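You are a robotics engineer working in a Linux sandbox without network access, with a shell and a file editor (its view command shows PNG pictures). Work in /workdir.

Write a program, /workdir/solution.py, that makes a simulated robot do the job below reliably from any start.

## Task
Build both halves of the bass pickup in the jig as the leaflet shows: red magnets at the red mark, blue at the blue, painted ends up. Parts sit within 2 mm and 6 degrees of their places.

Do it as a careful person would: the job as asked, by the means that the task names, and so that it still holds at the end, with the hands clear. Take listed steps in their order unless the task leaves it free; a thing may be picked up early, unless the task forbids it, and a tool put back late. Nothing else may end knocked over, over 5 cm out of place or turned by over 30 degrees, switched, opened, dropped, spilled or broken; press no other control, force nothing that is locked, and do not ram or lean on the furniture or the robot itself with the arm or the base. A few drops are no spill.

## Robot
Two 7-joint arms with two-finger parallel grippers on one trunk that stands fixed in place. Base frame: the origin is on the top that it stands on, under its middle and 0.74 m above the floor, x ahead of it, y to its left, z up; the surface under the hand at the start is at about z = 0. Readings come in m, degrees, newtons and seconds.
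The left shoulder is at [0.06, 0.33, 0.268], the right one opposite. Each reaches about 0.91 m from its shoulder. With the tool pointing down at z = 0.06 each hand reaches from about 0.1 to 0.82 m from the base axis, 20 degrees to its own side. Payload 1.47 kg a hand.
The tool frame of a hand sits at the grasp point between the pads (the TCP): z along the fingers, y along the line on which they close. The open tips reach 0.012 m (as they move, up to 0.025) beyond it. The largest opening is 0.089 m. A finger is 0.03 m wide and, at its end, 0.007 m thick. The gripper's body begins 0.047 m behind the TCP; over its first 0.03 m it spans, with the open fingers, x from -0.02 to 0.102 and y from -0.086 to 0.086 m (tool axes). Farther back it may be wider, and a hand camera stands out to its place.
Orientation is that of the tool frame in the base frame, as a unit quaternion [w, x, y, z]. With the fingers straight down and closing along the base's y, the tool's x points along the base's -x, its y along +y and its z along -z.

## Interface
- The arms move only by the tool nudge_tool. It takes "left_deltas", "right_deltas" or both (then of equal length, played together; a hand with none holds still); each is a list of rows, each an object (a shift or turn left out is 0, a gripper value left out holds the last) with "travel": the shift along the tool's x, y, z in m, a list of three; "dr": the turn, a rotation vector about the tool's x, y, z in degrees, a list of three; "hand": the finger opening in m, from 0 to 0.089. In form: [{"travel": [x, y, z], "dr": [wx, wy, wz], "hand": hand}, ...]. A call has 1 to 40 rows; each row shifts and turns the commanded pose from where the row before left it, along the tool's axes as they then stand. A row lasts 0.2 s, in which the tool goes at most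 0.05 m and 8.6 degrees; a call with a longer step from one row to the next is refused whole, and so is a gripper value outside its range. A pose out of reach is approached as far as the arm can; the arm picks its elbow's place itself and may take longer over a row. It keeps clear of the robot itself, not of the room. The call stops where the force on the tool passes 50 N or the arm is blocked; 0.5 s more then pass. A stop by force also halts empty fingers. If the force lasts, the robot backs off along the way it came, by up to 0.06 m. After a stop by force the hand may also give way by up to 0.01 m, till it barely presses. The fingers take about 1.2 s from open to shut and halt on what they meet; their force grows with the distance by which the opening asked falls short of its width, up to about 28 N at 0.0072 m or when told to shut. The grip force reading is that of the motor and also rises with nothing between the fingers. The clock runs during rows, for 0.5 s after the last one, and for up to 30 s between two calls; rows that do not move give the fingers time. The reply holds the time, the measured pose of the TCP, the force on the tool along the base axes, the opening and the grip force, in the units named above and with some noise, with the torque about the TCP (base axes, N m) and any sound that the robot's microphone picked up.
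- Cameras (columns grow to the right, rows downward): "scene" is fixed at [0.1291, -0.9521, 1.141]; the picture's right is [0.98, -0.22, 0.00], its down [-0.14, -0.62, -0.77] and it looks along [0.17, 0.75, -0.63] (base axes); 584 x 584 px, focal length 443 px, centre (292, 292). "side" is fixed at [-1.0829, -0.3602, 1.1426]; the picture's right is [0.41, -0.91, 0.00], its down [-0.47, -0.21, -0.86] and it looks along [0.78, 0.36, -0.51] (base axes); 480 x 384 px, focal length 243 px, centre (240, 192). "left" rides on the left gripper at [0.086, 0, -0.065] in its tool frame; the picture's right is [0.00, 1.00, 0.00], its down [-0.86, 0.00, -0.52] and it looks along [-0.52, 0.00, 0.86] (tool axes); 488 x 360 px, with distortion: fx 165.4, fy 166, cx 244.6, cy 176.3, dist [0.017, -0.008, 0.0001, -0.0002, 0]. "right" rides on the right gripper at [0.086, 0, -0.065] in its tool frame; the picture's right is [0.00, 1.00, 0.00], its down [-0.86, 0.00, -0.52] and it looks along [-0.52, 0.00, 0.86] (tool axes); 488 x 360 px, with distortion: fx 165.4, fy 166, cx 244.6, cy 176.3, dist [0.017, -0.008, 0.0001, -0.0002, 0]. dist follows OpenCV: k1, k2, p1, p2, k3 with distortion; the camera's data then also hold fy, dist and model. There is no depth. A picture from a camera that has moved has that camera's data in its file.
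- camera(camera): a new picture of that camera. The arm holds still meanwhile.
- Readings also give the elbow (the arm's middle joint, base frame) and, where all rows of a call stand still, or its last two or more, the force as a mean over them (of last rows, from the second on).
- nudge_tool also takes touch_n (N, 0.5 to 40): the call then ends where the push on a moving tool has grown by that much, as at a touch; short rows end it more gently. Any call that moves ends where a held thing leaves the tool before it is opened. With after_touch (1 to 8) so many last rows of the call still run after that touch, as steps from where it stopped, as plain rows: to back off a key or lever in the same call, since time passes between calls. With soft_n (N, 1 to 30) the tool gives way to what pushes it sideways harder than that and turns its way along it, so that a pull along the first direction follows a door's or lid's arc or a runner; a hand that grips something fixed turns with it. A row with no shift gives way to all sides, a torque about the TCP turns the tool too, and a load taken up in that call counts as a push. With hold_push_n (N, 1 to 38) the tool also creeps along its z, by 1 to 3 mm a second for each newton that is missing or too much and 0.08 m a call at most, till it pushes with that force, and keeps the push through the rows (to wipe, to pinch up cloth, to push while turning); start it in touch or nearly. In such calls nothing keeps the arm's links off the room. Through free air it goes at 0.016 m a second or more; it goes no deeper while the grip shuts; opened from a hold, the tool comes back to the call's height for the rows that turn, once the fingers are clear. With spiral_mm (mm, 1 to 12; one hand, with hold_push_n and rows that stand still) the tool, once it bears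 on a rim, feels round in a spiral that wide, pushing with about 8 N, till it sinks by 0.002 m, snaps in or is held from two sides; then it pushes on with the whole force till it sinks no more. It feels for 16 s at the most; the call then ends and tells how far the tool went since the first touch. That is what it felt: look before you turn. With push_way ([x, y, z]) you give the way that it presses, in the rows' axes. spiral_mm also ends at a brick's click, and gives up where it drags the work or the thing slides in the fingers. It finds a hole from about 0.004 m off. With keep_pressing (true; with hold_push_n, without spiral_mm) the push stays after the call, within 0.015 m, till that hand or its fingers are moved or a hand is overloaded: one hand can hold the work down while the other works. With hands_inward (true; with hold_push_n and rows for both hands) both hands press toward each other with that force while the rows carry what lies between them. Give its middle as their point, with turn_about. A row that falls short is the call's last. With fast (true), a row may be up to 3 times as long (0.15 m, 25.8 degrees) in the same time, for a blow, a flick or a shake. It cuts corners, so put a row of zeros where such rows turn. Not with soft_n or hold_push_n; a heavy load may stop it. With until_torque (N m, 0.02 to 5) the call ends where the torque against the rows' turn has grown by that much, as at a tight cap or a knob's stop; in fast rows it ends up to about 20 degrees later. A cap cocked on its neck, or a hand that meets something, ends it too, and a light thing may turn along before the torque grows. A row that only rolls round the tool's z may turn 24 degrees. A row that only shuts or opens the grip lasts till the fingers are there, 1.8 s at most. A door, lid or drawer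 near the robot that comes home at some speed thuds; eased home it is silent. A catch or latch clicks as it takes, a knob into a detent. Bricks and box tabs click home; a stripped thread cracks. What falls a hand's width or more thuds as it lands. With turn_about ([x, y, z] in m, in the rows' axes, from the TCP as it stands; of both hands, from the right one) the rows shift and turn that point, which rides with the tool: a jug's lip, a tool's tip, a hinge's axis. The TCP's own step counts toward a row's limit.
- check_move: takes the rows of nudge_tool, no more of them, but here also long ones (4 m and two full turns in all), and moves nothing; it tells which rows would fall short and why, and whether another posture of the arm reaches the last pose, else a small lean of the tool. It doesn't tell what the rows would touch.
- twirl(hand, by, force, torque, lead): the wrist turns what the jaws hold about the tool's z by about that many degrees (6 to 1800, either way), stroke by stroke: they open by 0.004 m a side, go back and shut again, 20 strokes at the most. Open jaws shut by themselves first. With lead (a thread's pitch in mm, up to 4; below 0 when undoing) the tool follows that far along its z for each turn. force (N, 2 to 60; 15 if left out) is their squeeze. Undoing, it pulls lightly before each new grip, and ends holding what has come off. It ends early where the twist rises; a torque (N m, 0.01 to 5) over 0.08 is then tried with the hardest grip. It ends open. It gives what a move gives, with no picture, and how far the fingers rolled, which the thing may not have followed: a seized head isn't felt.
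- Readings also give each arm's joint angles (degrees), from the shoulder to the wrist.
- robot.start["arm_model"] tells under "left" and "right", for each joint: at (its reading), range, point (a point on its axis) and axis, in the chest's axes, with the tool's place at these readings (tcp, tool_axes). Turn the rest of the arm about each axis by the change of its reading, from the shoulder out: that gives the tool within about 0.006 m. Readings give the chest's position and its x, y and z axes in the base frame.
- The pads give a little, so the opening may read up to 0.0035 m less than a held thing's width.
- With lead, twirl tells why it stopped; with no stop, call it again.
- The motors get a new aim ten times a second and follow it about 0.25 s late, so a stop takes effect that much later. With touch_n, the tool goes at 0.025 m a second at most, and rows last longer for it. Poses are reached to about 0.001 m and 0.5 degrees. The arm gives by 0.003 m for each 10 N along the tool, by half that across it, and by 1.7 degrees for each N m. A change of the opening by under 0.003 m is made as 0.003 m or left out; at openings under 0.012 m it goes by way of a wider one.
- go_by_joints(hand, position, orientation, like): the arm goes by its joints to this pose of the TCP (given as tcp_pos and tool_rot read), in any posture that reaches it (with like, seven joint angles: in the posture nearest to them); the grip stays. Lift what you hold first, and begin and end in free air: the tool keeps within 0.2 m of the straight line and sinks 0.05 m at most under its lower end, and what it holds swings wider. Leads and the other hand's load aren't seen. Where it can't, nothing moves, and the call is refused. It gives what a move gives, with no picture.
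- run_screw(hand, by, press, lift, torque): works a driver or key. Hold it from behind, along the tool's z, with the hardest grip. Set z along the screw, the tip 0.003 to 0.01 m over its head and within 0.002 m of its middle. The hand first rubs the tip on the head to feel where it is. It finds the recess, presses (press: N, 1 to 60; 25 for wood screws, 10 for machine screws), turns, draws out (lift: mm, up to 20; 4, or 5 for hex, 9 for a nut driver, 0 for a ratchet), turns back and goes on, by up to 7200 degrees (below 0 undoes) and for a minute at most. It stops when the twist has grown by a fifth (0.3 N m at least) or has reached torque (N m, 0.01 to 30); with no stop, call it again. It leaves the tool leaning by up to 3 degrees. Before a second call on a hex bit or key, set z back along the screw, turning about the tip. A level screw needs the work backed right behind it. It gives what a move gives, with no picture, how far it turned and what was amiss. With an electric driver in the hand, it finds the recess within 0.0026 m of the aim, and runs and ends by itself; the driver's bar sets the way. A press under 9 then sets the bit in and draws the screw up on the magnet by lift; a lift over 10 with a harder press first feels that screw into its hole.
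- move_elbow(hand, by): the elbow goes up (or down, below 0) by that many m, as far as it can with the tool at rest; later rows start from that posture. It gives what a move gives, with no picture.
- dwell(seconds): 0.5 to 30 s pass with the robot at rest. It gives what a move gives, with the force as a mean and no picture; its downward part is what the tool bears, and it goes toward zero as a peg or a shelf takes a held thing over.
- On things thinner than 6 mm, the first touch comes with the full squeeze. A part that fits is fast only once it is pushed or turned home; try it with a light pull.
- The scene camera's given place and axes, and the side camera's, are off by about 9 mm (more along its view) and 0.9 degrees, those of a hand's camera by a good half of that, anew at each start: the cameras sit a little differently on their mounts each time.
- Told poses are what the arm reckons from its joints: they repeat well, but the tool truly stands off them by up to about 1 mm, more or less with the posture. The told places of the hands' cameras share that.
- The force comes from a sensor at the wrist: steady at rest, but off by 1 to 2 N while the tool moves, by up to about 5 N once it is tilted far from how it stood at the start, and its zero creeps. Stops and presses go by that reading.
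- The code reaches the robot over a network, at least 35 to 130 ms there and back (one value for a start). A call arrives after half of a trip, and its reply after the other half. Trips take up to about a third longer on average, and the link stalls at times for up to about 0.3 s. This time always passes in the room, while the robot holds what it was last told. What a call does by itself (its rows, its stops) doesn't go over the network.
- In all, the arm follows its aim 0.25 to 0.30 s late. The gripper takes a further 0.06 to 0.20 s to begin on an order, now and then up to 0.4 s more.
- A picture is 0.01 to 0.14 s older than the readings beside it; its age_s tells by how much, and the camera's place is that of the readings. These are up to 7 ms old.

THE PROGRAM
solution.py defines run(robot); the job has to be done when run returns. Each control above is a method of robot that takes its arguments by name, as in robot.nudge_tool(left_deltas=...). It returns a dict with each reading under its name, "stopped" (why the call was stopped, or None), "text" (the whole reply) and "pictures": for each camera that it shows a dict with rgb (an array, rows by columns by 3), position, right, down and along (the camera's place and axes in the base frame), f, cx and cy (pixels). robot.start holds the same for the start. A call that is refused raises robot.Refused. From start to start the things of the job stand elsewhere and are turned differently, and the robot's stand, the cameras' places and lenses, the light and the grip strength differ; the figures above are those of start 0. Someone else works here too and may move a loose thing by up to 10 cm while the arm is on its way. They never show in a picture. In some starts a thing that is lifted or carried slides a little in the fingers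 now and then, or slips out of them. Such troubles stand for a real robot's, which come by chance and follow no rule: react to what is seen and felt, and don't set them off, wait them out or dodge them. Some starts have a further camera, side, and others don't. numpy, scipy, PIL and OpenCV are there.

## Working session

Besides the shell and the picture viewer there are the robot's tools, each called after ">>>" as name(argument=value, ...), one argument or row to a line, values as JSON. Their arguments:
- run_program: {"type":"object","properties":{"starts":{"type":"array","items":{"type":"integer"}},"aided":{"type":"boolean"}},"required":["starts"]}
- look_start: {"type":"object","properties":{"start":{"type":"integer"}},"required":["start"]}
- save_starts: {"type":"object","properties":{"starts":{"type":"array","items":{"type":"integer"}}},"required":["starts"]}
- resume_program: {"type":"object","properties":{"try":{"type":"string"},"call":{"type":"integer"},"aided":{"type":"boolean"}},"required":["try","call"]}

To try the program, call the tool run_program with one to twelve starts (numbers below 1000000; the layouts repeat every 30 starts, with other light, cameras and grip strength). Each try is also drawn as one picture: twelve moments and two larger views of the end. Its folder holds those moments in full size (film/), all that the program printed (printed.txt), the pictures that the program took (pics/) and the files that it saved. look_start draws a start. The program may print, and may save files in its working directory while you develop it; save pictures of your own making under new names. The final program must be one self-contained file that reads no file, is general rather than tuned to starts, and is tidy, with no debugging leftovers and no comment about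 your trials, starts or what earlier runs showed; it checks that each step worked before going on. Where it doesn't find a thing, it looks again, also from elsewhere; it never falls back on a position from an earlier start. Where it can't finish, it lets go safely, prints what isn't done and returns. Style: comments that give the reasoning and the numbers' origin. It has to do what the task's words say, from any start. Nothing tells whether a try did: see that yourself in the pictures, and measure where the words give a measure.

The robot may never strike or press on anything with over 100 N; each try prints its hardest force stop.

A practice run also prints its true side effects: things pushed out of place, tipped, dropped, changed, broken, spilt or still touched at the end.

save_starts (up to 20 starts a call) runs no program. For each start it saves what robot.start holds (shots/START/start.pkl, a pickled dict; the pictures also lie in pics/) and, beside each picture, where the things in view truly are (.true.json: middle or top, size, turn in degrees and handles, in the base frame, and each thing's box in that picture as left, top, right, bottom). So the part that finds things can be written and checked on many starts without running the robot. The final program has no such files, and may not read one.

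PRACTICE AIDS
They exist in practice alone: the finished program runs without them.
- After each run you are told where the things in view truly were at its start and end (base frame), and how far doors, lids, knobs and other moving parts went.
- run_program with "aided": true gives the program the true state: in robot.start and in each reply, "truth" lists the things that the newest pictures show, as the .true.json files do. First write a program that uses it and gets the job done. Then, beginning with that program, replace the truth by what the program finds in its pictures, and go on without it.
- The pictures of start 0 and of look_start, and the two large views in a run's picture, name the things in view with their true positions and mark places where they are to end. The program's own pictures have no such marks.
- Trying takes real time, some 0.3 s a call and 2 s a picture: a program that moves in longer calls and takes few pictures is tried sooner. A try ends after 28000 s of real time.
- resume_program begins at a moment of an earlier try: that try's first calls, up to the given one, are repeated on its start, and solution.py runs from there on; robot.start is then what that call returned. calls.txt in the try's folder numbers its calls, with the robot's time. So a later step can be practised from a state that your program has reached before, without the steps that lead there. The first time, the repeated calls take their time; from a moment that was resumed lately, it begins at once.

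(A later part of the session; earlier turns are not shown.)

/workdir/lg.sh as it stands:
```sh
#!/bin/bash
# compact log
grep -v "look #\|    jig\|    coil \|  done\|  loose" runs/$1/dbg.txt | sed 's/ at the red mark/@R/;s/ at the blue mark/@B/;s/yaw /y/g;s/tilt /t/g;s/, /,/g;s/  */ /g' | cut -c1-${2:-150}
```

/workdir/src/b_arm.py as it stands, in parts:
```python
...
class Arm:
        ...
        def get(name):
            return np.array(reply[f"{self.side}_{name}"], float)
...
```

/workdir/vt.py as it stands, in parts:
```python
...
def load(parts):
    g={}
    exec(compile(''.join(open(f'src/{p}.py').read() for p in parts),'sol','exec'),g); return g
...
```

>>> run_program(
  starts=[47,1,3,28],
  aided=true,
)

```text
start 47: the program ran to its end; ended at 716 s after 648 calls; force stops 0; side effects: none; picture: runs/033_start47/film.png
truly, at the start (base frame, m): pickup jig middle [0.215, -0.084, 0.012], turned 141.0 degrees; brass base plate middle [0.209, 0.18, 0.017], turned -87.0 degrees; wound coil middle [0.34, 0.18, 0.016], turned -65.0 degrees; pickup cover middle [0.262, 0.292, 0.007], turned -43.0 degrees; north pole magnet middle [0.207, -0.269, 0.01], turned 116.0 degrees; north pole magnet middle [0.234, -0.284, 0.022], turned -90.0 degrees; north pole magnet middle [0.286, -0.316, 0.022], turned -90.0 degrees; north pole magnet middle [0.286, -0.348, 0.022], turned -90.0 degrees; brass base plate middle [0.209, 0.09, 0.017], turned -92.0 degrees; wound coil middle [0.273, 0.09, 0.016], turned -85.0 degrees; pickup cover middle [0.337, 0.09, 0.015], turned -96.0 degrees; south pole magnet middle [0.297, -0.226, 0.01], turned -45.0 degrees; south pole magnet middle [0.329, -0.326, 0.004], turned 95.0 degrees; south pole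 magnet middle [0.213, -0.378, 0.01], turned -112.0 degrees; south pole magnet middle [0.24, -0.379, 0.01], turned -165.0 degrees; pickup leaflet middle [0.49, -0.035, 0.133], turned -93.0 degrees
truly, at the end (base frame, m): pickup jig middle [0.215, -0.084, 0.012], turned 141.0 degrees; brass base plate middle [0.232, -0.127, 0.019], turned -39.0 degrees; wound coil middle [0.232, -0.126, 0.028], turned -39.0 degrees; pickup cover middle [0.198, -0.042, 0.031], turned -39.0 degrees; north pole magnet middle [0.218, -0.115, 0.03], turned 65.0 degrees; north pole magnet middle [0.228, -0.122, 0.03], turned -98.0 degrees; north pole magnet middle [0.237, -0.13, 0.03], turned -84.0 degrees; north pole magnet middle [0.246, -0.138, 0.03], turned -84.0 degrees; brass base plate middle [0.198, -0.042, 0.019], turned -39.0 degrees; wound coil middle [0.198, -0.042, 0.028], turned -39.0 degrees; pickup cover middle [0.233, -0.126, 0.031], turned -39.0 degrees; south pole magnet middle [0.212, -0.053, 0.03], turned 5.0 degrees; south pole magnet middle [0.184, -0.031, 0.03], turned -107.0 degrees; south pole magnet middle [0.193, -0.038, 0.03], turned -57.0 degrees; south pole magnet middle [0.203, -0.046, 0.03], turned -114.0 degrees
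a part has slipped out of the left hand; looking again
the right arm finds no way to [0.28 0.   0.11]; looking again
Both halves are built.

start 1: the program ran to its end; ended at 744 s after 703 calls; force stops 0; side effects: none; picture: runs/033_start1/film.png
truly, at the start (base frame, m): pickup jig middle [0.221, -0.093, 0.012], turned -36.0 degrees; brass base plate middle [0.209, 0.18, 0.017], turned -87.0 degrees; wound coil middle [0.272, 0.154, 0.016], turned -90.0 degrees; pickup cover middle [0.248, 0.296, 0.007], turned 132.0 degrees; north pole magnet middle [0.19, -0.27, 0.004], turned -82.0 degrees; north pole magnet middle [0.234, -0.284, 0.022], turned -90.0 degrees; north pole magnet middle [0.286, -0.316, 0.022], turned -90.0 degrees; north pole magnet middle [0.315, -0.307, 0.01], turned -3.0 degrees; brass base plate middle [0.209, 0.09, 0.017], turned -92.0 degrees; wound coil middle [0.343, 0.164, 0.016], turned 10.0 degrees; pickup cover middle [0.337, 0.09, 0.015], turned -96.0 degrees; south pole magnet middle [0.286, -0.252, 0.022], turned -90.0 degrees; south pole magnet middle [0.314, -0.256, 0.01], turned 72.0 degrees; south pole magnet middle [0.234, -0.316, 0.022], turned -90.0 degrees; south pole magnet middle [0.234, -0.348, 0.022], turned -90.0 degrees; pickup leaflet middle [0.497, -0.086, 0.133], turned -89.0 degrees
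truly, at the end (base frame, m): pickup jig middle [0.221, -0.093, 0.012], turned -36.0 degrees; brass base plate middle [0.24, -0.134, 0.019], turned -36.0 degrees; wound coil middle [0.201, -0.052, 0.028], turned -36.0 degrees; pickup cover middle [0.24, -0.134, 0.031], turned 144.0 degrees; north pole magnet middle [0.216, -0.062, 0.03], turned 130.0 degrees; north pole magnet middle [0.187, -0.041, 0.03], turned -6.0 degrees; north pole magnet middle [0.197, -0.048, 0.03], turned -66.0 degrees; north pole magnet middle [0.206, -0.055, 0.03], turned -51.0 degrees; brass base plate middle [0.202, -0.052, 0.019], turned -36.0 degrees; wound coil middle [0.241, -0.134, 0.028], turned -36.0 degrees; pickup cover middle [0.201, -0.052, 0.031], turned -36.0 degrees; south pole magnet middle [0.226, -0.124, 0.03], turned -96.0 degrees; south pole magnet middle [0.255, -0.146, 0.03], turned 43.0 degrees; south pole magnet middle [0.236, -0.131, 0.03], turned -171.0 degrees; south pole magnet middle [0.246, -0.138, 0.03], turned -171.0 degrees
a coil at the blue mark does not seem to sit right; looking again
Both halves are built.

start 3: the program ran to its end; ended at 507 s after 521 calls; force stops 1, the hardest at 50 N; side effects: none; picture: runs/033_start3/film.png
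truly, at the start (base frame, m): pickup jig middle [0.31, -0.19, 0.012], turned -90.0 degrees; brass base plate middle [0.259, 0.08, 0.017], turned -87.0 degrees; wound coil middle [0.351, 0.193, 0.008], turned 66.0 degrees; pickup cover middle [0.387, 0.08, 0.015], turned -88.0 degrees; north pole magnet middle [0.295, -0.322, 0.01], turned -123.0 degrees; north pole magnet middle [0.253, -0.321, 0.01], turned 151.0 degrees; north pole magnet middle [0.362, -0.42, 0.01], turned 118.0 degrees; north pole magnet middle [0.364, -0.389, 0.01], turned -42.0 degrees; brass base plate middle [0.259, -0.01, 0.017], turned -92.0 degrees; wound coil middle [0.323, -0.01, 0.016], turned -85.0 degrees; pickup cover middle [0.389, -0.048, 0.015], turned -50.0 degrees; south pole magnet middle [0.336, -0.352, 0.022], turned -90.0 degrees; south pole magnet middle [0.356, -0.322, 0.01], turned -25.0 degrees; south pole magnet middle [0.284, -0.416, 0.022], turned -90.0 degrees; south pole magnet middle [0.258, -0.446, 0.01], turned 116.0 degrees; pickup leaflet middle [0.547, -0.179, 0.133], turned -94.0 degrees
truly, at the end (base frame, m): pickup jig middle [0.31, -0.19, 0.012], turned -90.0 degrees; brass base plate middle [0.332, -0.15, 0.019], turned -90.0 degrees; wound coil middle [0.332, -0.15, 0.028], turned 90.0 degrees; pickup cover middle [0.288, -0.23, 0.031], turned -90.0 degrees; north pole magnet middle [0.332, -0.132, 0.03], turned 154.0 degrees; brass base plate middle [0.288, -0.23, 0.019], turned -90.0 degrees; wound coil middle [0.288, -0.23, 0.028], turned -90.0 degrees; pickup cover middle [0.333, -0.149, 0.031], turned -90.0 degrees; south pole magnet middle [0.288, -0.212, 0.03], turned -90.0 degrees; south pole magnet middle [0.288, -0.248, 0.03], turned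 16.0 degrees
Both halves are built.

start 28: the program ran to its end; ended at 631 s after 587 calls; force stops 0; side effects: none; picture: runs/033_start28/film.png
truly, at the start (base frame, m): pickup jig middle [0.279, -0.057, 0.012], turned 145.0 degrees; brass base plate middle [0.259, 0.23, 0.017], turned -87.0 degrees; wound coil middle [0.283, 0.313, 0.008], turned 80.0 degrees; pickup cover middle [0.371, 0.292, 0.011], turned 171.0 degrees; north pole magnet middle [0.284, -0.202, 0.022], turned -90.0 degrees; north pole magnet middle [0.284, -0.234, 0.022], turned -90.0 degrees; north pole magnet middle [0.385, -0.278, 0.004], turned -52.0 degrees; north pole magnet middle [0.336, -0.298, 0.022], turned -90.0 degrees; brass base plate middle [0.259, 0.14, 0.017], turned -92.0 degrees; wound coil middle [0.323, 0.14, 0.016], turned -85.0 degrees; pickup cover middle [0.4, 0.097, 0.015], turned -80.0 degrees; south pole magnet middle [0.336, -0.202, 0.022], turned -90.0 degrees; south pole magnet middle [0.336, -0.234, 0.022], turned -90.0 degrees; south pole magnet middle [0.284, -0.266, 0.022], turned -90.0 degrees; south pole magnet middle [0.284, -0.329, 0.01], turned 163.0 degrees; pickup leaflet middle [0.558, 0.011, 0.133], turned -86.0 degrees
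truly, at the end (base frame, m): pickup jig middle [0.279, -0.057, 0.012], turned 145.0 degrees; brass base plate middle [0.259, -0.016, 0.019], turned -35.0 degrees; wound coil middle [0.259, -0.017, 0.028], turned 145.0 degrees; pickup cover middle [0.299, -0.099, 0.031], turned 145.0 degrees; north pole magnet middle [0.304, -0.102, 0.03], turned -94.0 degrees; north pole magnet middle [0.314, -0.109, 0.03], turned -96.0 degrees; north pole magnet middle [0.284, -0.088, 0.03], turned 70.0 degrees; north pole magnet middle [0.295, -0.095, 0.03], turned -50.0 degrees; brass base plate middle [0.299, -0.098, 0.019], turned -35.0 degrees; wound coil middle [0.299, -0.099, 0.028], turned -35.0 degrees; pickup cover middle [0.259, -0.017, 0.031], turned -35.0 degrees; south pole magnet middle [0.264, -0.02, 0.03], turned -95.0 degrees; south pole magnet middle [0.273, -0.027, 0.03], turned -96.0 degrees; south pole magnet middle [0.254, -0.013, 0.03], turned -96.0 degrees; south pole magnet middle [0.244, -0.006, 0.03], turned -133.0 degrees
Both halves are built.
```

```bash
cd /workdir; grep -n -B8 -A6 "STOP\|limit" runs/033_start3/dbg.txt | cut -c1-200 | head -60; ls runs/033_start3; grep -v "check_move\|nudge_tool$\|go_by_joints$" runs/033_start3/calls.txt | head; for s in 47 1 3 28; do echo "=== $s"; ./lg.sh 033_start$s 150 | grep "seated\|TRY .*False\|!!\|cal \|END\|OOR\|REF" ; done
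```

```text
calls.txt
dbg.txt
film
film.png
log.pkl
pics
printed.txt
solution.py
7 7.9 s camera
11 11.5 s camera
15 15.2 s camera
19 19.1 s camera
26 26.7 s camera
30 29.0 s camera
34 31.5 s camera
38 35.1 s camera
42 38.0 s camera
48 42.3 s camera
=== 47
 cal right [2.1,-2.0,-17.7] [0.7 0.33 0.9 ] [215.0,-84.3,18.0] y140.6 t0.0 m 0.99 s 1.00
 cal left [2.6,-1.9,-0.7] [-0.54 0.09 0.67] [214.8,-83.9,18.0] y140.5 t0.0 m 1.00 s 1.00
 !! seat a part has slipped out of the left hand
 seated a plate@R True off [-0.1,0.3,0.3] y-0.3 t1.9 m 1.00 s 1.00 TRUE d [-0.2,0.5,0.6] y-39.0 t0
 seated a plate@B True off [-0.9,0.2,-0.2] y0.6 t1.7 m 0.99 s 1.00 TRUE d [0.0,-0.2,-0.3] y-39.0 t0
 seated a coil@R True off [-0.3,0.2,-0.7] y-0.2 t1.2 m 0.95 s 1.00 TRUE d [0.5,-0.2,-0.5] y-39.0 t0
 seated a coil@B True off [-0.2,0.1,-0.4] y-0.2 t0.3 m 0.93 s 0.99 TRUE d [0.3,-0.0,-0.8] y-39.0 t0
 seated a red magnet@R True off [-0.2,0.4,0.0] y-0.0 t0.0 m 1.00 s 1.00 TRUE d [0.3,0.0,0.4] y-84.0 t0
 seated a red magnet@R True off [-0.0,0.1,-0.0] y0.0 t0.0 m 1.00 s 1.00 TRUE d [0.1,0.1,0.1] y-84.0 t0
 seated a red magnet@R True off [0.1,-0.2,0.0] y0.0 t0.0 m 1.00 s 1.00 TRUE d [-0.3,-0.2,0.4] y-98.0 t0
 seated a red magnet@R True off [0.2,-0.1,-0.0] y-0.0 t0.0 m 0.92 s 1.00 TRUE d [-0.7,0.0,-0.9] y65.0 t0
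 seated a blue magnet@B True off [-0.2,-0.6,-0.0] y-0.0 t0.0 m 0.92 s 1.00 TRUE d [0.3,-0.2,-0.4] y5.0 t0
 seated a blue magnet@B True off [-0.4,0.3,-0.0] y0.0 t0.0 m 0.98 s 1.00 TRUE d [-0.0,-0.4,-0.4] y-114.0 t0
 seated a blue magnet@B True off [-0.1,0.3,-0.0] y0.0 t0.0 m 0.98 s 1.00 TRUE d [0.3,0.7,0.1] y-57.0 t0
 REFUSED go_by_joints it found no way there; nothing moved
 OOR the right arm finds no way to [0.28 0. 0.11] [280.0,0.0,100.0] y90.0 t50.0 [67.0,-32.0,6.0,167.0,4.0,45.0,78.0]
 !! hand_over the right arm finds no way to [0.28 0. 0.11]
 seated a blue magnet@B True off [-0.1,0.2,-0.0] y-0.0 t0.0 m 0.94 s 1.00 TRUE d [-0.7,0.3,0.2] y-107.0 t0
 seated a cover@R True off [-0.1,0.0,-0.1] y-0.1 t1.0 m 1.00 s 0.96 TRUE d [-0.9,0.0,0.0] y-39.0 t0
 seated a cover@B True off [0.6,-0.4,-0.8] y0.2 t1.4 m 0.98 s 0.96 TRUE d [-0.2,-0.1,-0.7] y-39.0 t0
 seated a cover@R True off [-0.3,0.2,0.4] y-0.1 t0.9 m 0.97 s 1.00 TRUE d [-0.1,-0.5,0.4] y-39.0 t0
 seated a cover@B True off [-0.4,-0.3,0.5] y-0.0 t0.4 m 1.00 s 1.00 TRUE d [0.8,-0.5,1.5] y-39.0 t0
END real 1573
=== 1
 cal right [-2.0,2.0,0.6] [ 0.34 0.51 -0.13] [221.3,-93.1,18.0] y-36.1 t0.0 m 0.99 s 0.99
 cal left [-3.2,-2.5,4.9] [-0.23 -0.09 0.27] [221.2,-92.9,18.0] y-36.1 t0.0 m 1.00 s 0.99
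 seated a plate@R True off [0.3,0.4,0.7] y-0.3 t0.3 m 0.98 s 1.00 TRUE d [0.1,1.1,1.4] y-36.0 t0
 TRY plate 0 False
 seated a plate@B True off [-0.9,0.5,-0.5] y0.4 t1.7 m 0.88 s 1.00 TRUE d [0.1,0.5,-1.3] y-36.0 t0
 seated a coil@R True off [-0.2,0.1,-0.6] y-0.2 t1.2 m 0.93 s 0.98 TRUE d [-0.8,-0.0,-0.7] y-36.0 t0
 TRY coil 0 False
 TRY coil 1 False
 seated a coil@B False off [1.8,0.5,1.0] y0.4 t3.8 m 0.92 s 1.00 TRUE d [-0.3,0.6,-1.6] y-36.0 t3
 !! seat a coil@B does not seem to sit right
 seated a coil@R True off [0.0,0.0,-0.3] y0.0 t0.8 m 0.98 s 1.00 TRUE d [-0.1,0.0,-0.6] y-36.0 t0
 seated a coil@B False off [2.3,0.6,1.4] y0.4 t3.5 m 1.00 s 1.00 TRUE d [0.3,0.1,-0.8] y-36.0 t3
 seated a coil@B False off [2.0,0.4,1.2] y0.2 t4.1 m 0.96 s 1.00 TRUE d [-0.2,0.1,-0.2] y-36.0 t3
 seated a coil@B True off [-0.0,0.0,-0.1] y-0.1 t1.0 m 0.98 s 1.00 TRUE d [0.4,-0.3,-0.3] y-36.0 t0
 seated a red magnet@R True off [-0.2,0.3,0.0] y-0.0 t0.0 m 1.00 s 1.00 TRUE d [0.0,0.1,-0.4] y-6.0 t0
 seated a red magnet@R True off [0.1,0.1,0.0] y-0.0 t0.0 m 1.00 s 1.00 TRUE d [0.0,0.5,-0.3] y-66.0 t0
 seated a red magnet@R True off [0.5,-0.4,0.0] y-0.0 t0.0 m 1.00 s 1.00 TRUE d [0.6,0.0,0.0] y-51.0 t0
 seated a red magnet@R True off [-0.4,0.3,0.0] y-0.0 t0.0 m 1.00 s 1.00 TRUE d [-0.4,0.3,0.0] y130.0 t0
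 seated a blue magnet@B True off [-0.2,0.4,0.0] y-0.0 t0.0 m 0.90 s 1.00 TRUE d [0.6,0.5,-0.1] y-96.0 t0
 seated a blue magnet@B True off [0.2,0.0,0.0] y0.0 t0.0 m 0.94 s 1.00 TRUE d [0.6,0.0,-0.1] y-171.0 t0
 TRY blue 0 False
 seated a blue magnet@B True off [0.5,0.2,-0.0] y0.0 t0.0 m 0.98 s 1.00 TRUE d [0.1,0.6,-0.3] y-171.0 t0
 seated a blue magnet@B True off [0.7,0.0,0.0] y0.0 t0.0 m 1.00 s 1.00 TRUE d [0.7,0.5,-0.3] y43.0 t0
 seated a cover@R True off [-0.1,-0.6,-0.0] y0.1 t1.1 m 1.00 s 0.97 TRUE d [0.4,0.0,-0.5] y-36.0 t0
 seated a cover@B True off [-0.4,0.1,-0.1] y0.1 t1.3 m 1.00 s 0.96 TRUE d [0.3,0.0,-1.0] y144.0 t0
 seated a cover@R True off [-0.2,-0.9,0.2] y-0.1 t1.5 m 0.99 s 1.00 TRUE d [0.4,-0.2,-0.5] y-36.0 t0
 seated a cover@B True off [-0.1,0.1,0.5] y-0.3 t1.1 m 0.99 s 1.00 TRUE d [0.9,-0.4,0.4] y144.0 t0
END real 1644
=== 3
 cal right [-3.3,5.8,3.8] [ 0.07 -0.11 -0.18] [309.9,-190.0,18.0] y-90.0 t0.0 m 0.99 s 0.99
 cal left [0.2,0.5,0.2] [-0.17 -0.22 0.72] [310.1,-189.2,18.0] y-90.2 t0.0 m 1.00 s 1.00
 seated a plate@R True off [0.1,0.1,0.6] y0.2 t1.2 m 0.98 s 1.00 TRUE d [0.4,0.5,0.4] y-90.0 t0
 seated a plate@B True off [-0.2,-0.1,0.4] y0.5 t1.7 m 0.94 s 1.00 TRUE d [0.0,0.6,0.1] y-90.0 t0
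 seated a coil@R True off [-0.1,0.1,-0.4] y-0.0 t0.8 m 0.97 s 1.00 TRUE d [0.3,0.5,-0.8] y90.0 t0
 seated a coil@B True off [-0.0,0.0,-0.1] y0.0 t0.7 m 0.98 s 0.99 TRUE d [0.4,0.3,-0.7] y-90.0 t0
 seated a red magnet@R True off [0.2,-0.2,0.0] y-0.0 t0.0 m 1.00 s 1.00 TRUE d [0.1,0.4,0.1] y154.0 t0
 seated a red magnet@R True off [0.1,0.2,0.0] y0.0 t0.0 m 1.00 s 1.00 TRUE d [-0.3,0.5,1.0] y-128.0 t0
 seated a red magnet@R True off [-0.2,0.2,-0.0] y-0.0 t0.0 m 1.00 s 1.00 TRUE d [-0.3,0.1,0.2] y41.0 t0
 seated a red magnet@R True off [0.1,-0.4,0.0] y-0.0 t0.0 m 1.00 s 1.00 TRUE d [0.4,-0.9,-0.7] y24.0 t0
 seated a blue magnet@B True off [-0.2,0.1,0.0] y0.0 t0.0 m 0.98 s 1.00 TRUE d [0.7,0.1,0.2] y-90.0 t0
 seated a blue magnet@B True off [-0.0,-0.4,-0.0] y-0.0 t0.0 m 1.00 s 1.00 TRUE d [-0.1,0.2,0.4] y-88.0 t0
 seated a blue magnet@B True off [0.1,0.1,0.0] y-0.0 t0.0 m 0.98 s 1.00 TRUE d [-0.2,0.5,0.3] y-12.0 t0
 seated a blue magnet@B True off [-0.1,0.1,0.0] y0.0 t0.0 m 0.94 s 1.00 TRUE d [0.2,0.6,-0.1] y16.0 t0
 seated a cover@R True off [-0.7,0.8,-0.1] y0.1 t1.1 m 1.00 s 0.94 TRUE d [-0.6,-0.1,0.2] y-90.0 t0
 seated a cover@B True off [-0.4,0.1,0.1] y0.1 t1.3 m 1.00 s 0.94 TRUE d [-0.0,0.8,-0.4] y-90.0 t0
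 seated a cover@R True off [-0.4,0.5,0.1] y-0.3 t1.9 m 0.99 s 1.00 TRUE d [-1.1,-0.4,-0.8] y-90.0 t0
 seated a cover@B True off [-0.1,-0.1,0.3] y-0.3 t0.4 m 0.96 s 1.00 TRUE d [0.1,-0.3,0.9] y-90.0 t0
END real 1140
=== 28
 cal right [-3.3,3.9,-0.7] [-0.04 -0.05 0.28] [278.9,-56.5,18.0] y145.2 t0.0 m 1.00 s 0.98
 cal left [3.5,-1.9,5.3] [-0.2 -0.13 0.72] [278.9,-57.2,18.0] y145.0 t0.0 m 1.00 s 0.99
 seated a plate@R True off [-0.1,0.3,-0.1] y-0.1 t0.2 m 1.00 s 1.00 TRUE d [0.2,-0.2,0.0] y-35.0 t0
 seated a plate@B True off [-0.3,-0.0,-0.1] y0.3 t0.3 m 1.00 s 1.00 TRUE d [-0.2,-0.1,-0.2] y-35.0 t0
 seated a coil@R True off [-0.1,0.0,-0.3] y0.0 t0.5 m 0.97 s 1.00 TRUE d [0.1,-0.3,-0.5] y-35.0 t0
 seated a coil@B True off [-0.1,0.1,-0.3] y0.2 t0.6 m 0.95 s 1.00 TRUE d [0.9,-1.2,-1.4] y145.0 t0
 seated a red magnet@R True off [-0.1,-0.4,0.0] y0.0 t0.0 m 1.00 s 1.00 TRUE d [0.4,-0.8,-0.5] y-96.0 t0
 seated a red magnet@R True off [-0.2,-0.3,-0.0] y0.0 t0.0 m 1.00 s 1.00 TRUE d [0.6,0.2,0.0] y-94.0 t0
 seated a red magnet@R True off [-0.4,-0.1,-0.0] y-0.0 t0.0 m 0.98 s 1.00 TRUE d [-0.5,0.0,-0.5] y-50.0 t0
 seated a red magnet@R True off [0.3,0.0,-0.0] y-0.0 t0.0 m 1.00 s 1.00 TRUE d [0.5,-0.3,-0.4] y70.0 t0
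 seated a blue magnet@B True off [-0.1,0.1,0.0] y-0.0 t0.0 m 1.00 s 1.00 TRUE d [0.4,-0.2,-0.6] y-96.0 t0
 seated a blue magnet@B True off [0.0,-0.1,-0.0] y-0.0 t0.0 m 0.96 s 1.00 TRUE d [-0.3,0.0,-0.3] y-95.0 t0
 seated a blue magnet@B True off [-0.0,-0.0,-0.0] y0.0 t0.0 m 0.98 s 1.00 TRUE d [-0.1,-0.2,-0.5] y-96.0 t0
 seated a blue magnet@B True off [0.3,-0.1,-0.0] y0.0 t0.0 m 0.96 s 1.00 TRUE d [0.9,0.5,-1.1] y-133.0 t0
 seated a cover@R True off [0.1,0.4,-0.3] y-0.2 t1.1 m 0.99 s 0.96 TRUE d [0.4,0.0,-0.4] y145.0 t0
 seated a cover@B True off [-0.1,0.0,0.0] y0.0 t0.6 m 1.00 s 0.96 TRUE d [-0.2,-0.2,-0.1] y-35.0 t0
 seated a cover@R True off [0.4,0.2,-0.0] y-0.4 t0.7 m 0.98 s 1.00 TRUE d [0.4,0.2,-0.1] y145.0 t0
 seated a cover@B True off [0.1,-0.1,0.0] y-0.1 t0.3 m 0.98 s 1.00 TRUE d [0.0,-0.0,-0.2] y-35.0 t0
END real 1483
```

View /workdir/runs/033_start3/film.png

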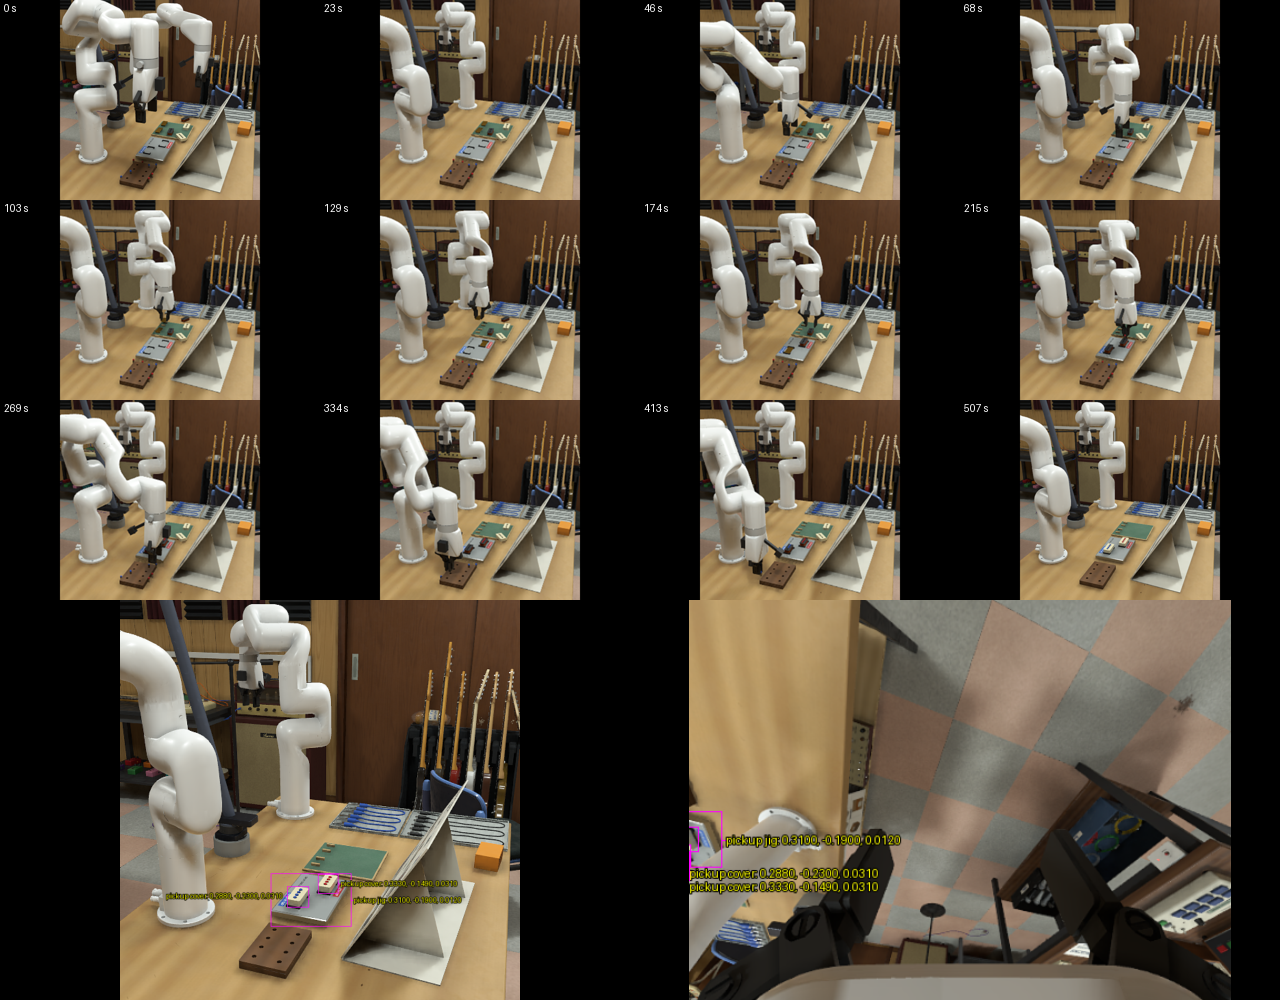

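```bash
cd /workdir && ./lg.sh 033_start3 170 | grep "PLAN\|feel True\|settle miss" | awk '{print}' | head -90; python3 - <<'E'
import pickle
L=pickle.load(open('/workdir/runs/033_start3/log.pkl','rb'))
for i,(tag,side,rep,o) in enumerate(L):
    if rep.get('stopped'): print(i,tag,rep['stopped'])
E
grep -n "50 N\|limit" -r runs/033_start3/*.txt | head
```

```text
PLAN a plate@R left plate cost 0.6 drawback 0.0 [259.4,80.4,17.3] y92.7 t0.0 m 1.00 s 1.00 real 177
 settle miss [-0.3,-0.2,0.0] -0.21
 feel True short [0.4,-0.1,-2.1] p [332.3,-150.6,42.8] f [-0.4,0.1,-0.2] w 25.9
PLAN a plate@B left plate cost 0.0 drawback 0.0 [259.2,-10.0,16.4] y88.2 t0.0 m 1.00 s 0.82 real 264
 settle miss [-0.3,-0.0,-0.2] -0.01
PLAN a coil@R left coil cost 0.2 drawback 0.0 [352.4,193.3,16.0] y66.0 t0.0 m 0.97 s 1.00 real 325
 settle miss [-0.0,0.1,0.5] 0.27
PLAN a coil@B left coil cost 0.3 drawback 0.0 [323.1,-10.2,23.2] y95.0 t0.0 m 0.91 s 0.84 real 403
 settle miss [-0.2,0.2,0.5] -0.05
PLAN a red magnet@R left red cost 0.4 drawback 0.0 [253.3,-320.9,20.0] y90.0 t0.0 real 473
 settle miss [0.1,-0.3,0.2] 0.25
PLAN a red magnet@R right red cost 2.6 drawback 0.0 [295.0,-322.0,20.0] y90.0 t0.0 real 538
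 settle miss [-0.1,-0.0,-0.1] 0.29
PLAN a red magnet@R right red cost 5.8 drawback 3.0 [364.3,-388.9,20.0] y0.0 t0.0 real 625
 settle miss [0.1,0.1,0.2] 0.07
PLAN a red magnet@R right red cost 8.9 drawback 3.0 [362.3,-419.9,20.0] y0.0 t0.0 real 686
 settle miss [-0.4,0.1,-0.4] -0.18
PLAN a blue magnet@B right blue cost 0.0 drawback 0.0 [284.3,-416.0,32.0] y-90.0 t0.0 real 745
 settle miss [-0.2,0.0,-0.1] -0.13
PLAN a blue magnet@B right blue cost 0.0 drawback 0.0 [336.2,-351.2,32.0] y-90.0 t0.0 real 792
 settle miss [-0.3,-0.1,0.2] -0.33
PLAN a blue magnet@B right blue cost 1.7 drawback 0.0 [355.8,-321.9,20.0] y90.0 t0.0 real 845
 settle miss [0.2,0.0,-0.0] -0.12
PLAN a blue magnet@B right blue cost 10.0 drawback 3.0 [258.0,-445.7,20.0] y-180.0 t0.0 real 899
 settle miss [-0.3,0.3,0.1] -0.10
PLAN a cover@R right cover cost 2.6 drawback 0.0 [388.8,-48.2,21.9] y130.3 t0.0 m 1.00 s 0.67 real 953
 settle miss [0.2,-0.0,0.1] 0.01
 feel True short [-0.6,-0.1,-2.7] p [332.2,-148.9,54.5] f [-0.8,-0.3,0.8] w 30.7
PLAN a cover@B right cover cost 2.9 drawback 0.0 [387.4,79.8,21.9] y91.9 t0.0 m 0.99 s 1.00 real 1032
 settle miss [-0.3,0.1,-0.8] 0.16
 feel True short [0.2,0.1,-2.4] p [288.7,-230.0,54.5] f [-0.7,-0.4,1.0] w 30.7
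```

```bash
cd /workdir && grep -n "try_in" runs/033_start3/dbg.txt | awk '{print $NF}' | tr '\n' ' '; echo; awk '$2>104 && $2<122' runs/033_start3/calls.txt | tr '\n' ';'; echo; awk '$2>435' runs/033_start3/calls.txt | tr '\n' ';'; cat > solution.py <<'E'
def run(robot):
    print(robot.start.get("stopped"), "|", robot.start.get("text", "")[:600])
E
```

```text
109 134 160 186 212 253 282 310 339 364 391 419 449 480 
94 104.5 s nudge_tool;95 106.3 s go_by_joints;96 106.3 s check_move;97 107.2 s nudge_tool;98 108.6 s nudge_tool;99 108.7 s camera;100 109.7 s nudge_tool;101 110.9 s nudge_tool;102 113.0 s nudge_tool;103 113.8 s nudge_tool;104 115.0 s nudge_tool;105 116.0 s nudge_tool;106 116.0 s check_move;107 117.3 s nudge_tool;108 117.4 s camera;109 117.4 s check_move;110 118.4 s nudge_tool;111 118.5 s camera;112 118.7 s check_move;113 119.5 s nudge_tool;114 120.8 s go_by_joints;115 120.9 s check_move;
442 435.5 s go_by_joints;443 435.6 s check_move;444 437.7 s nudge_tool;445 437.7 s camera;446 438.5 s nudge_tool;447 441.3 s nudge_tool;448 442.5 s nudge_tool;449 443.7 s nudge_tool;450 443.8 s check_move;451 444.8 s nudge_tool;452 446.2 s go_by_joints;453 446.2 s check_move;454 447.0 s nudge_tool;455 448.6 s nudge_tool;456 448.7 s camera;457 449.7 s nudge_tool;458 450.9 s nudge_tool;459 452.1 s nudge_tool;460 457.2 s nudge_tool;461 458.0 s nudge_tool;462 458.9 s nudge_tool;463 459.9 s nudge_tool;464 460.0 s check_move;465 461.3 s nudge_tool;466 461.4 s camera;467 461.4 s check_move;468 462.4 s nudge_tool;469 462.5 s camera;470 462.7 s check_move;471 463.5 s nudge_tool;472 466.0 s go_by_joints;473 466.0 s check_move;474 468.1 s nudge_tool;475 468.2 s camera;476 469.0 s nudge_tool;477 471.6 s nudge_tool;478 473.0 s nudge_tool;479 474.2 s nudge_tool;480 474.2 s check_move;481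 475.2 s nudge_tool;482 477.1 s go_by_joints;483 477.1 s check_move;484 477.9 s nudge_tool;485 479.5 s nudge_tool;486 479.6 s camera;487 480.6 s nudge_tool;488 481.8 s nudge_tool;489 486.7 s nudge_tool;490 487.5 s nudge_tool;491 488.7 s nudge_tool;492 489.7 s nudge_tool;493 489.7 s check_move;494 491.0 s nudge_tool;495 491.1 s camera;496 491.1 s check_move;497 492.1 s nudge_tool;498 492.2 s camera;499 492.3 s check_move;500 493.1 s nudge_tool;501 494.6 s go_by_joints;502 494.7 s check_move;503 496.0 s nudge_tool;504 496.1 s camera;505 496.1 s check_move;506 497.1 s nudge_tool;507 497.2 s camera;508 497.3 s check_move;509 498.1 s nudge_tool;510 499.1 s go_by_joints;511 499.1 s check_move;512 499.9 s nudge_tool;513 499.9 s camera;514 500.0 s check_move;515 501.1 s nudge_tool;516 501.2 s camera;517 501.3 s check_move;518 502.1 s nudge_tool;519 506.4 s go_by_joints;520 506.4 s check_move;521 507.2 s nudge_tool;
```

>>> resume_program(
  try="033_start3",
  call=102,
  aided=true,
)

```text
start 3: the program ran to its end; ended at 113 s after 0 calls; force stops 1, the hardest at 50 N; side effects: sp plate0 is still touched; picture: runs/034_start3/film.png
truly, at the start (base frame, m): pickup jig middle [0.31, -0.19, 0.012], turned -90.0 degrees; brass base plate middle [0.259, 0.08, 0.017], turned -87.0 degrees; wound coil middle [0.351, 0.193, 0.008], turned 66.0 degrees; pickup cover middle [0.387, 0.08, 0.015], turned -88.0 degrees; north pole magnet middle [0.295, -0.322, 0.01], turned -123.0 degrees; north pole magnet middle [0.253, -0.321, 0.01], turned 151.0 degrees; north pole magnet middle [0.362, -0.42, 0.01], turned 118.0 degrees; north pole magnet middle [0.364, -0.389, 0.01], turned -42.0 degrees; brass base plate middle [0.259, -0.01, 0.017],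 turned -92.0 degrees; wound coil middle [0.323, -0.01, 0.016], turned -85.0 degrees; pickup cover middle [0.389, -0.048, 0.015], turned -50.0 degrees; south pole magnet middle [0.336, -0.352, 0.022], turned -90.0 degrees; south pole magnet middle [0.356, -0.322, 0.01], turned -25.0 degrees; south pole magnet middle [0.284, -0.416, 0.022], turned -90.0 degrees; south pole magnet middle [0.258, -0.446, 0.01], turned 116.0 degrees; pickup leaflet middle [0.547, -0.179, 0.133], turned -94.0 degrees
truly, at the end (base frame, m): pickup jig middle [0.31, -0.19, 0.012], turned -90.0 degrees; brass base plate middle [0.332, -0.15, 0.02], turned -90.0 degrees; wound coil middle [0.351, 0.193, 0.008], turned 66.0 degrees; pickup cover middle [0.387, 0.08, 0.015], turned -88.0 degrees; north pole magnet middle [0.295, -0.322, 0.01], turned -123.0 degrees; north pole magnet middle [0.253, -0.321, 0.01], turned 151.0 degrees; north pole magnet middle [0.362, -0.42, 0.01], turned 118.0 degrees; north pole magnet middle [0.364, -0.389, 0.01], turned -42.0 degrees; brass base plate middle [0.259, -0.01, 0.017], turned -92.0 degrees; wound coil middle [0.323, -0.01, 0.016], turned -85.0 degrees; pickup cover middle [0.389, -0.048, 0.015], turned -50.0 degrees; south pole magnet middle [0.336, -0.352, 0.022], turned -90.0 degrees; south pole magnet middle [0.356, -0.322, 0.01], turned -25.0 degrees; south pole magnet middle [0.284, -0.416, 0.022], turned -90.0 degrees; south pole magnet middle [0.258, -0.446, 0.01], turned 116.0 degrees; coil board middle [0.325, 0.035, 0.008], turned -90.0 degrees
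stopped in row 8 (left hand): the force on the tool passed its limit at 50 N (the readings are from after the stop); the commanded pose is now the measured one | clock: 113.0
left_tcp_pos: [0.3322, -0.1504, 0.043]
left_tool_rot: [0.003, 0.708, -0.706, -0.003]
left_contact_force: [-0.4, 0.1, -0.2]
left_wrist_torque: [-0.02, -0.07, -0.01]
left_gripper_width: 0.0259
left_finger_force: 22.2
left_joint angles: [59.6, 30.1, 0.8, 108.5, 0.0, 41.7, -29.5]
left_elbow: [0.157, 0.1639, 0.4951]
right_tcp_pos: [-0.2702, -0.6993, 0.2998]
right_tool_rot: [0.0, 0.819, -0.574, 0.0]
right_contact_force: [-0.4, -0.2, 0.1]
right_wrist_torque: [0.04, -0.06, 0.0]
right_gripper_width: 0.0888
right_finger_force: 0.0
right_joint angles: [-129.4, 3.2, -2.5, 101.4, 0.1, 75.5, -6
```

```bash
cd /workdir && cat src/{a_head,b_arm,c_view}.py > solution.py && cat >> solution.py <<'E'

def run(robot):
    def go(rows,**k):
        o=robot.nudge_tool(left_deltas=rows,**k)
        return o
    def z(o): return o['left_tcp_pos'][2]*1000
    def to(o,zz,step=.004,**k):
        d=(z(o)-zz)/1000; n=max(1,int(np.ceil(abs(d)/step)))
        return go([{'travel':[0,0,round(d/n,4)]}]*n,**k)
    o=go([{'travel':[0,0,-.001]}]); o=go([{'hand':.033}]); o=go([{'travel':[0,0,-.01]}]*3)
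    o=go([{'travel':[0,.04,0]},{'travel':[0,.02,0]}])
    print(o['left_tcp_pos'])
    o=go([{'hand':.026}]); o=to(o,47)
    o=go([{'travel':[0,0,.0003]}]*25,touch_n=3); print('first',o['stopped'],o['left_tcp_pos'],o['left_contact_force'])
    z0=z(o)
    if not o['stopped']: return
    for step in(.001,.002):
      for depth in(1,2):
        for tn in(5,10,20,35):
            o=to(o,z0+4); o=to(o,z0+4)
            o=to(o,z0-depth,step,touch_n=tn)
            print(step,depth,tn,(o['stopped'] or '-')[:110],'%.1f'%(z(o)-z0),o['left_contact_force'])
            if o['stopped'] and 'limit' in o['stopped']: to(o,z0+30); return
            if not o['stopped']: break
    for step in(.001,.001,.0015,.002,.003):
        o=to(o,z0+6); o=to(o,z0+6)
        o=to(o,z0-3,step,touch_n=7)
        print(step,(o['stopped'] or '-')[:110],'%.1f'%(z(o)-z0),o['left_contact_force'])
        if o['stopped'] and 'limit' in o['stopped']: break
    to(o,z0+30)
E
```

```text
(no output)
```

>>> resume_program(
  try="033_start3",
  call=102,
  aided=true,
)

```text
start 3: the program ran to its end; ended at 159 s after 35 calls; force stops 1, the hardest at 50 N; side effects: none; picture: runs/035_start3/film.png
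truly, at the start (base frame, m): pickup jig middle [0.31, -0.19, 0.012], turned -90.0 degrees; brass base plate middle [0.259, 0.08, 0.017], turned -87.0 degrees; wound coil middle [0.351, 0.193, 0.008], turned 66.0 degrees; pickup cover middle [0.387, 0.08, 0.015], turned -88.0 degrees; north pole magnet middle [0.295, -0.322, 0.01], turned -123.0 degrees; north pole magnet middle [0.253, -0.321, 0.01], turned 151.0 degrees; north pole magnet middle [0.362, -0.42, 0.01], turned 118.0 degrees; north pole magnet middle [0.364, -0.389, 0.01], turned -42.0 degrees; brass base plate middle [0.259, -0.01, 0.017], turned -92.0 degrees; wound coil middle [0.323, -0.01, 0.016], turned -85.0 degrees; pickup cover middle [0.389, -0.048, 0.015], turned -50.0 degrees; south pole magnet middle [0.336, -0.352, 0.022], turned -90.0 degrees; south pole magnet middle [0.356, -0.322, 0.01], turned -25.0 degrees; south pole magnet middle [0.284, -0.416, 0.022], turned -90.0 degrees; south pole magnet middle [0.258, -0.446, 0.01], turned 116.0 degrees; pickup leaflet middle [0.547, -0.179, 0.133], turned -94.0 degrees
truly, at the end (base frame, m): pickup jig middle [0.31, -0.19, 0.012], turned -90.0 degrees; brass base plate middle [0.332, -0.15, 0.019], turned -90.0 degrees; wound coil middle [0.351, 0.193, 0.008], turned 66.0 degrees; pickup cover middle [0.387, 0.08, 0.015], turned -88.0 degrees; north pole magnet middle [0.295, -0.322, 0.01], turned -123.0 degrees; north pole magnet middle [0.253, -0.321, 0.01], turned 151.0 degrees; north pole magnet middle [0.362, -0.42, 0.01], turned 118.0 degrees; north pole magnet middle [0.364, -0.389, 0.01], turned -42.0 degrees; brass base plate middle [0.259, -0.01, 0.017], turned -92.0 degrees; wound coil middle [0.323, -0.01, 0.016],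 turned -85.0 degrees; pickup cover middle [0.389, -0.048, 0.015], turned -50.0 degrees; south pole magnet middle [0.336, -0.352, 0.022], turned -90.0 degrees; south pole magnet middle [0.356, -0.322, 0.01], turned -25.0 degrees; south pole magnet middle [0.284, -0.416, 0.022], turned -90.0 degrees; south pole magnet middle [0.258, -0.446, 0.01], turned 116.0 degrees; coil board middle [0.325, 0.035, 0.008], turned -90.0 degrees
[0.272, -0.1508, 0.0747]
first stopped in row 22 (left hand): the force on the tool changed by as much as was asked; the commanded pose now lies on the row's line, as far along as the tool got [0.2725, -0.151, 0.0428] [0.0, 0.4, 0.3]
0.001 1 5 - 0.0 [-0.4, 1.0, 1.3]
0.001 2 5 - 0.0 [-0.4, 1.8, 3.5]
0.002 1 5 - 0.1 [0.0, 1.0, 2.4]
0.002 2 5 - 0.0 [-0.2, 1.5, 3.5]
0.001 - 0.1 [-0.6, 2.5, 5.5]
0.001 - -0.2 [-0.3, 2.6, 5.7]
0.0015 - -0.2 [-0.1, 2.6, 5.5]
0.002 - 0.1 [-0.5, 2.6, 5.1]
0.003 - 0.2 [-0.8, 1.5, 4.4]
```

```bash
cd /workdir && cat > solution.py <<'E'
import numpy as np
def run(robot):
    def go(rows,**k):
        o=robot.nudge_tool(left_deltas=rows,**k)
        T=[t for t in o.get('truth') or [] if 'plate' in t['name']]
        print(len(rows),(o['stopped'] or '-')[:75],np.round(np.array(o['left_tcp_pos'])*1000,1),o['left_contact_force'],o['left_wrist_torque'],o['left_gripper_width'],o['left_finger_force'])
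        return o
    print(robot.start['left_tcp_pos'])
    go([{'travel':[0,0,.001}]*3) if False else None
E
cat > solution.py <<'E'
import numpy as np
def run(robot):
    def go(rows,**k):
        o=robot.nudge_tool(left_deltas=rows,**k)
        print(len(rows),(o['stopped'] or '-')[:75],np.round(np.array(o['left_tcp_pos'])*1000,1),o['left_contact_force'],o['left_wrist_torque'],o['left_gripper_width'],o['left_finger_force'])
        return o
    print(robot.start['left_tcp_pos'])
    go([{'travel':[0,0,.001]}]*3)
    for i in range(9):
        if go([{'travel':[0,0,.0005]}])['stopped']: return
    for k in range(6):
        go([{'travel':[0,0,-.0025]}]*3)
        if go([{'travel':[0,0,.0009]}]*3+[{'travel':[0,0,.001]}]*2+[{'travel':[0,0,.0009]}]*2+[{'travel':[0,0,.001]}],touch_n=7)['stopped']: return
E
```

```text
(no output)
```

>>> resume_program(
  try="033_start3",
  call=101,
  aided=true,
)

```text
start 3: the program ran to its end; ended at 117 s after 7 calls; force stops 1, the hardest at 50 N; side effects: sp jig is still touched; sp plate0 is still touched; picture: runs/036_start3/film.png
truly, at the start (base frame, m): pickup jig middle [0.31, -0.19, 0.012], turned -90.0 degrees; brass base plate middle [0.259, 0.08, 0.017], turned -87.0 degrees; wound coil middle [0.351, 0.193, 0.008], turned 66.0 degrees; pickup cover middle [0.387, 0.08, 0.015], turned -88.0 degrees; north pole magnet middle [0.295, -0.322, 0.01], turned -123.0 degrees; north pole magnet middle [0.253, -0.321, 0.01], turned 151.0 degrees; north pole magnet middle [0.362, -0.42, 0.01], turned 118.0 degrees; north pole magnet middle [0.364, -0.389, 0.01], turned -42.0 degrees; brass base plate middle [0.259, -0.01, 0.017], turned -92.0 degrees; wound coil middle [0.323, -0.01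, 0.016], turned -85.0 degrees; pickup cover middle [0.389, -0.048, 0.015], turned -50.0 degrees; south pole magnet middle [0.336, -0.352, 0.022], turned -90.0 degrees; south pole magnet middle [0.356, -0.322, 0.01], turned -25.0 degrees; south pole magnet middle [0.284, -0.416, 0.022], turned -90.0 degrees; south pole magnet middle [0.258, -0.446, 0.01], turned 116.0 degrees; pickup leaflet middle [0.547, -0.179, 0.133], turned -94.0 degrees
truly, at the end (base frame, m): pickup jig middle [0.31, -0.19, 0.012], turned -90.0 degrees; brass base plate middle [0.332, -0.15, 0.02], turned -90.0 degrees; wound coil middle [0.351, 0.193, 0.008], turned 66.0 degrees; pickup cover middle [0.387, 0.08, 0.015], turned -88.0 degrees; north pole magnet middle [0.295, -0.322, 0.01], turned -123.0 degrees; north pole magnet middle [0.253, -0.321, 0.01], turned 151.0 degrees; north pole magnet middle [0.362, -0.42, 0.01], turned 118.0 degrees; north pole magnet middle [0.364, -0.389, 0.01], turned -42.0 degrees; brass base plate middle [0.259, -0.01, 0.017], turned -92.0 degrees; wound coil middle [0.323, -0.01, 0.016], turned -85.0 degrees; pickup cover middle [0.389, -0.048, 0.015], turned -50.0 degrees; south pole magnet middle [0.336, -0.352, 0.022], turned -90.0 degrees; south pole magnet middle [0.356, -0.322, 0.01], turned -25.0 degrees; south pole magnet middle [0.284, -0.416, 0.022], turned -90.0 degrees; south pole magnet middle [0.258, -0.446, 0.01], turned 116.0 degrees; coil board middle [0.325, 0.035, 0.008], turned -90.0 degrees
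[0.3322, -0.15, 0.0482]
3 - [ 332.4 -150.7   45.8] [-0.5, -0.2, -0.2] [0.01, -0.08, 0.01] 0.0259 21.5
1 - [ 332.5 -150.7   44.5] [-0.4, -0.1, 0.1] [0.0, -0.03, -0.01] 0.0259 22.3
1 - [ 332.5 -150.6   44.5] [-0.4, -0.1, 0.1] [0.02, -0.01, -0.01] 0.0259 22.0
1 - [ 332.5 -150.8   43.5] [-0.4, 0.2, 0.0] [-0.03, -0.03, -0.01] 0.0259 21.8
1 - [ 332.5 -150.7   43.3] [-0.2, 0.1, 0.1] [-0.01, -0.01, 0.0] 0.0259 21.7
1 - [ 332.5 -150.7   43.4] [-0.2, 0.2, 0.0] [-0.02, -0.03, 0.0] 0.0259 21.5
1 stopped in row 1 (left hand): the force on the tool passed its limit at 50  [ 332.4 -150.2   43. ] [-0.5, 0.4, 0.7] [-0.02, -0.05, -0.01] 0.0259 21.7
```

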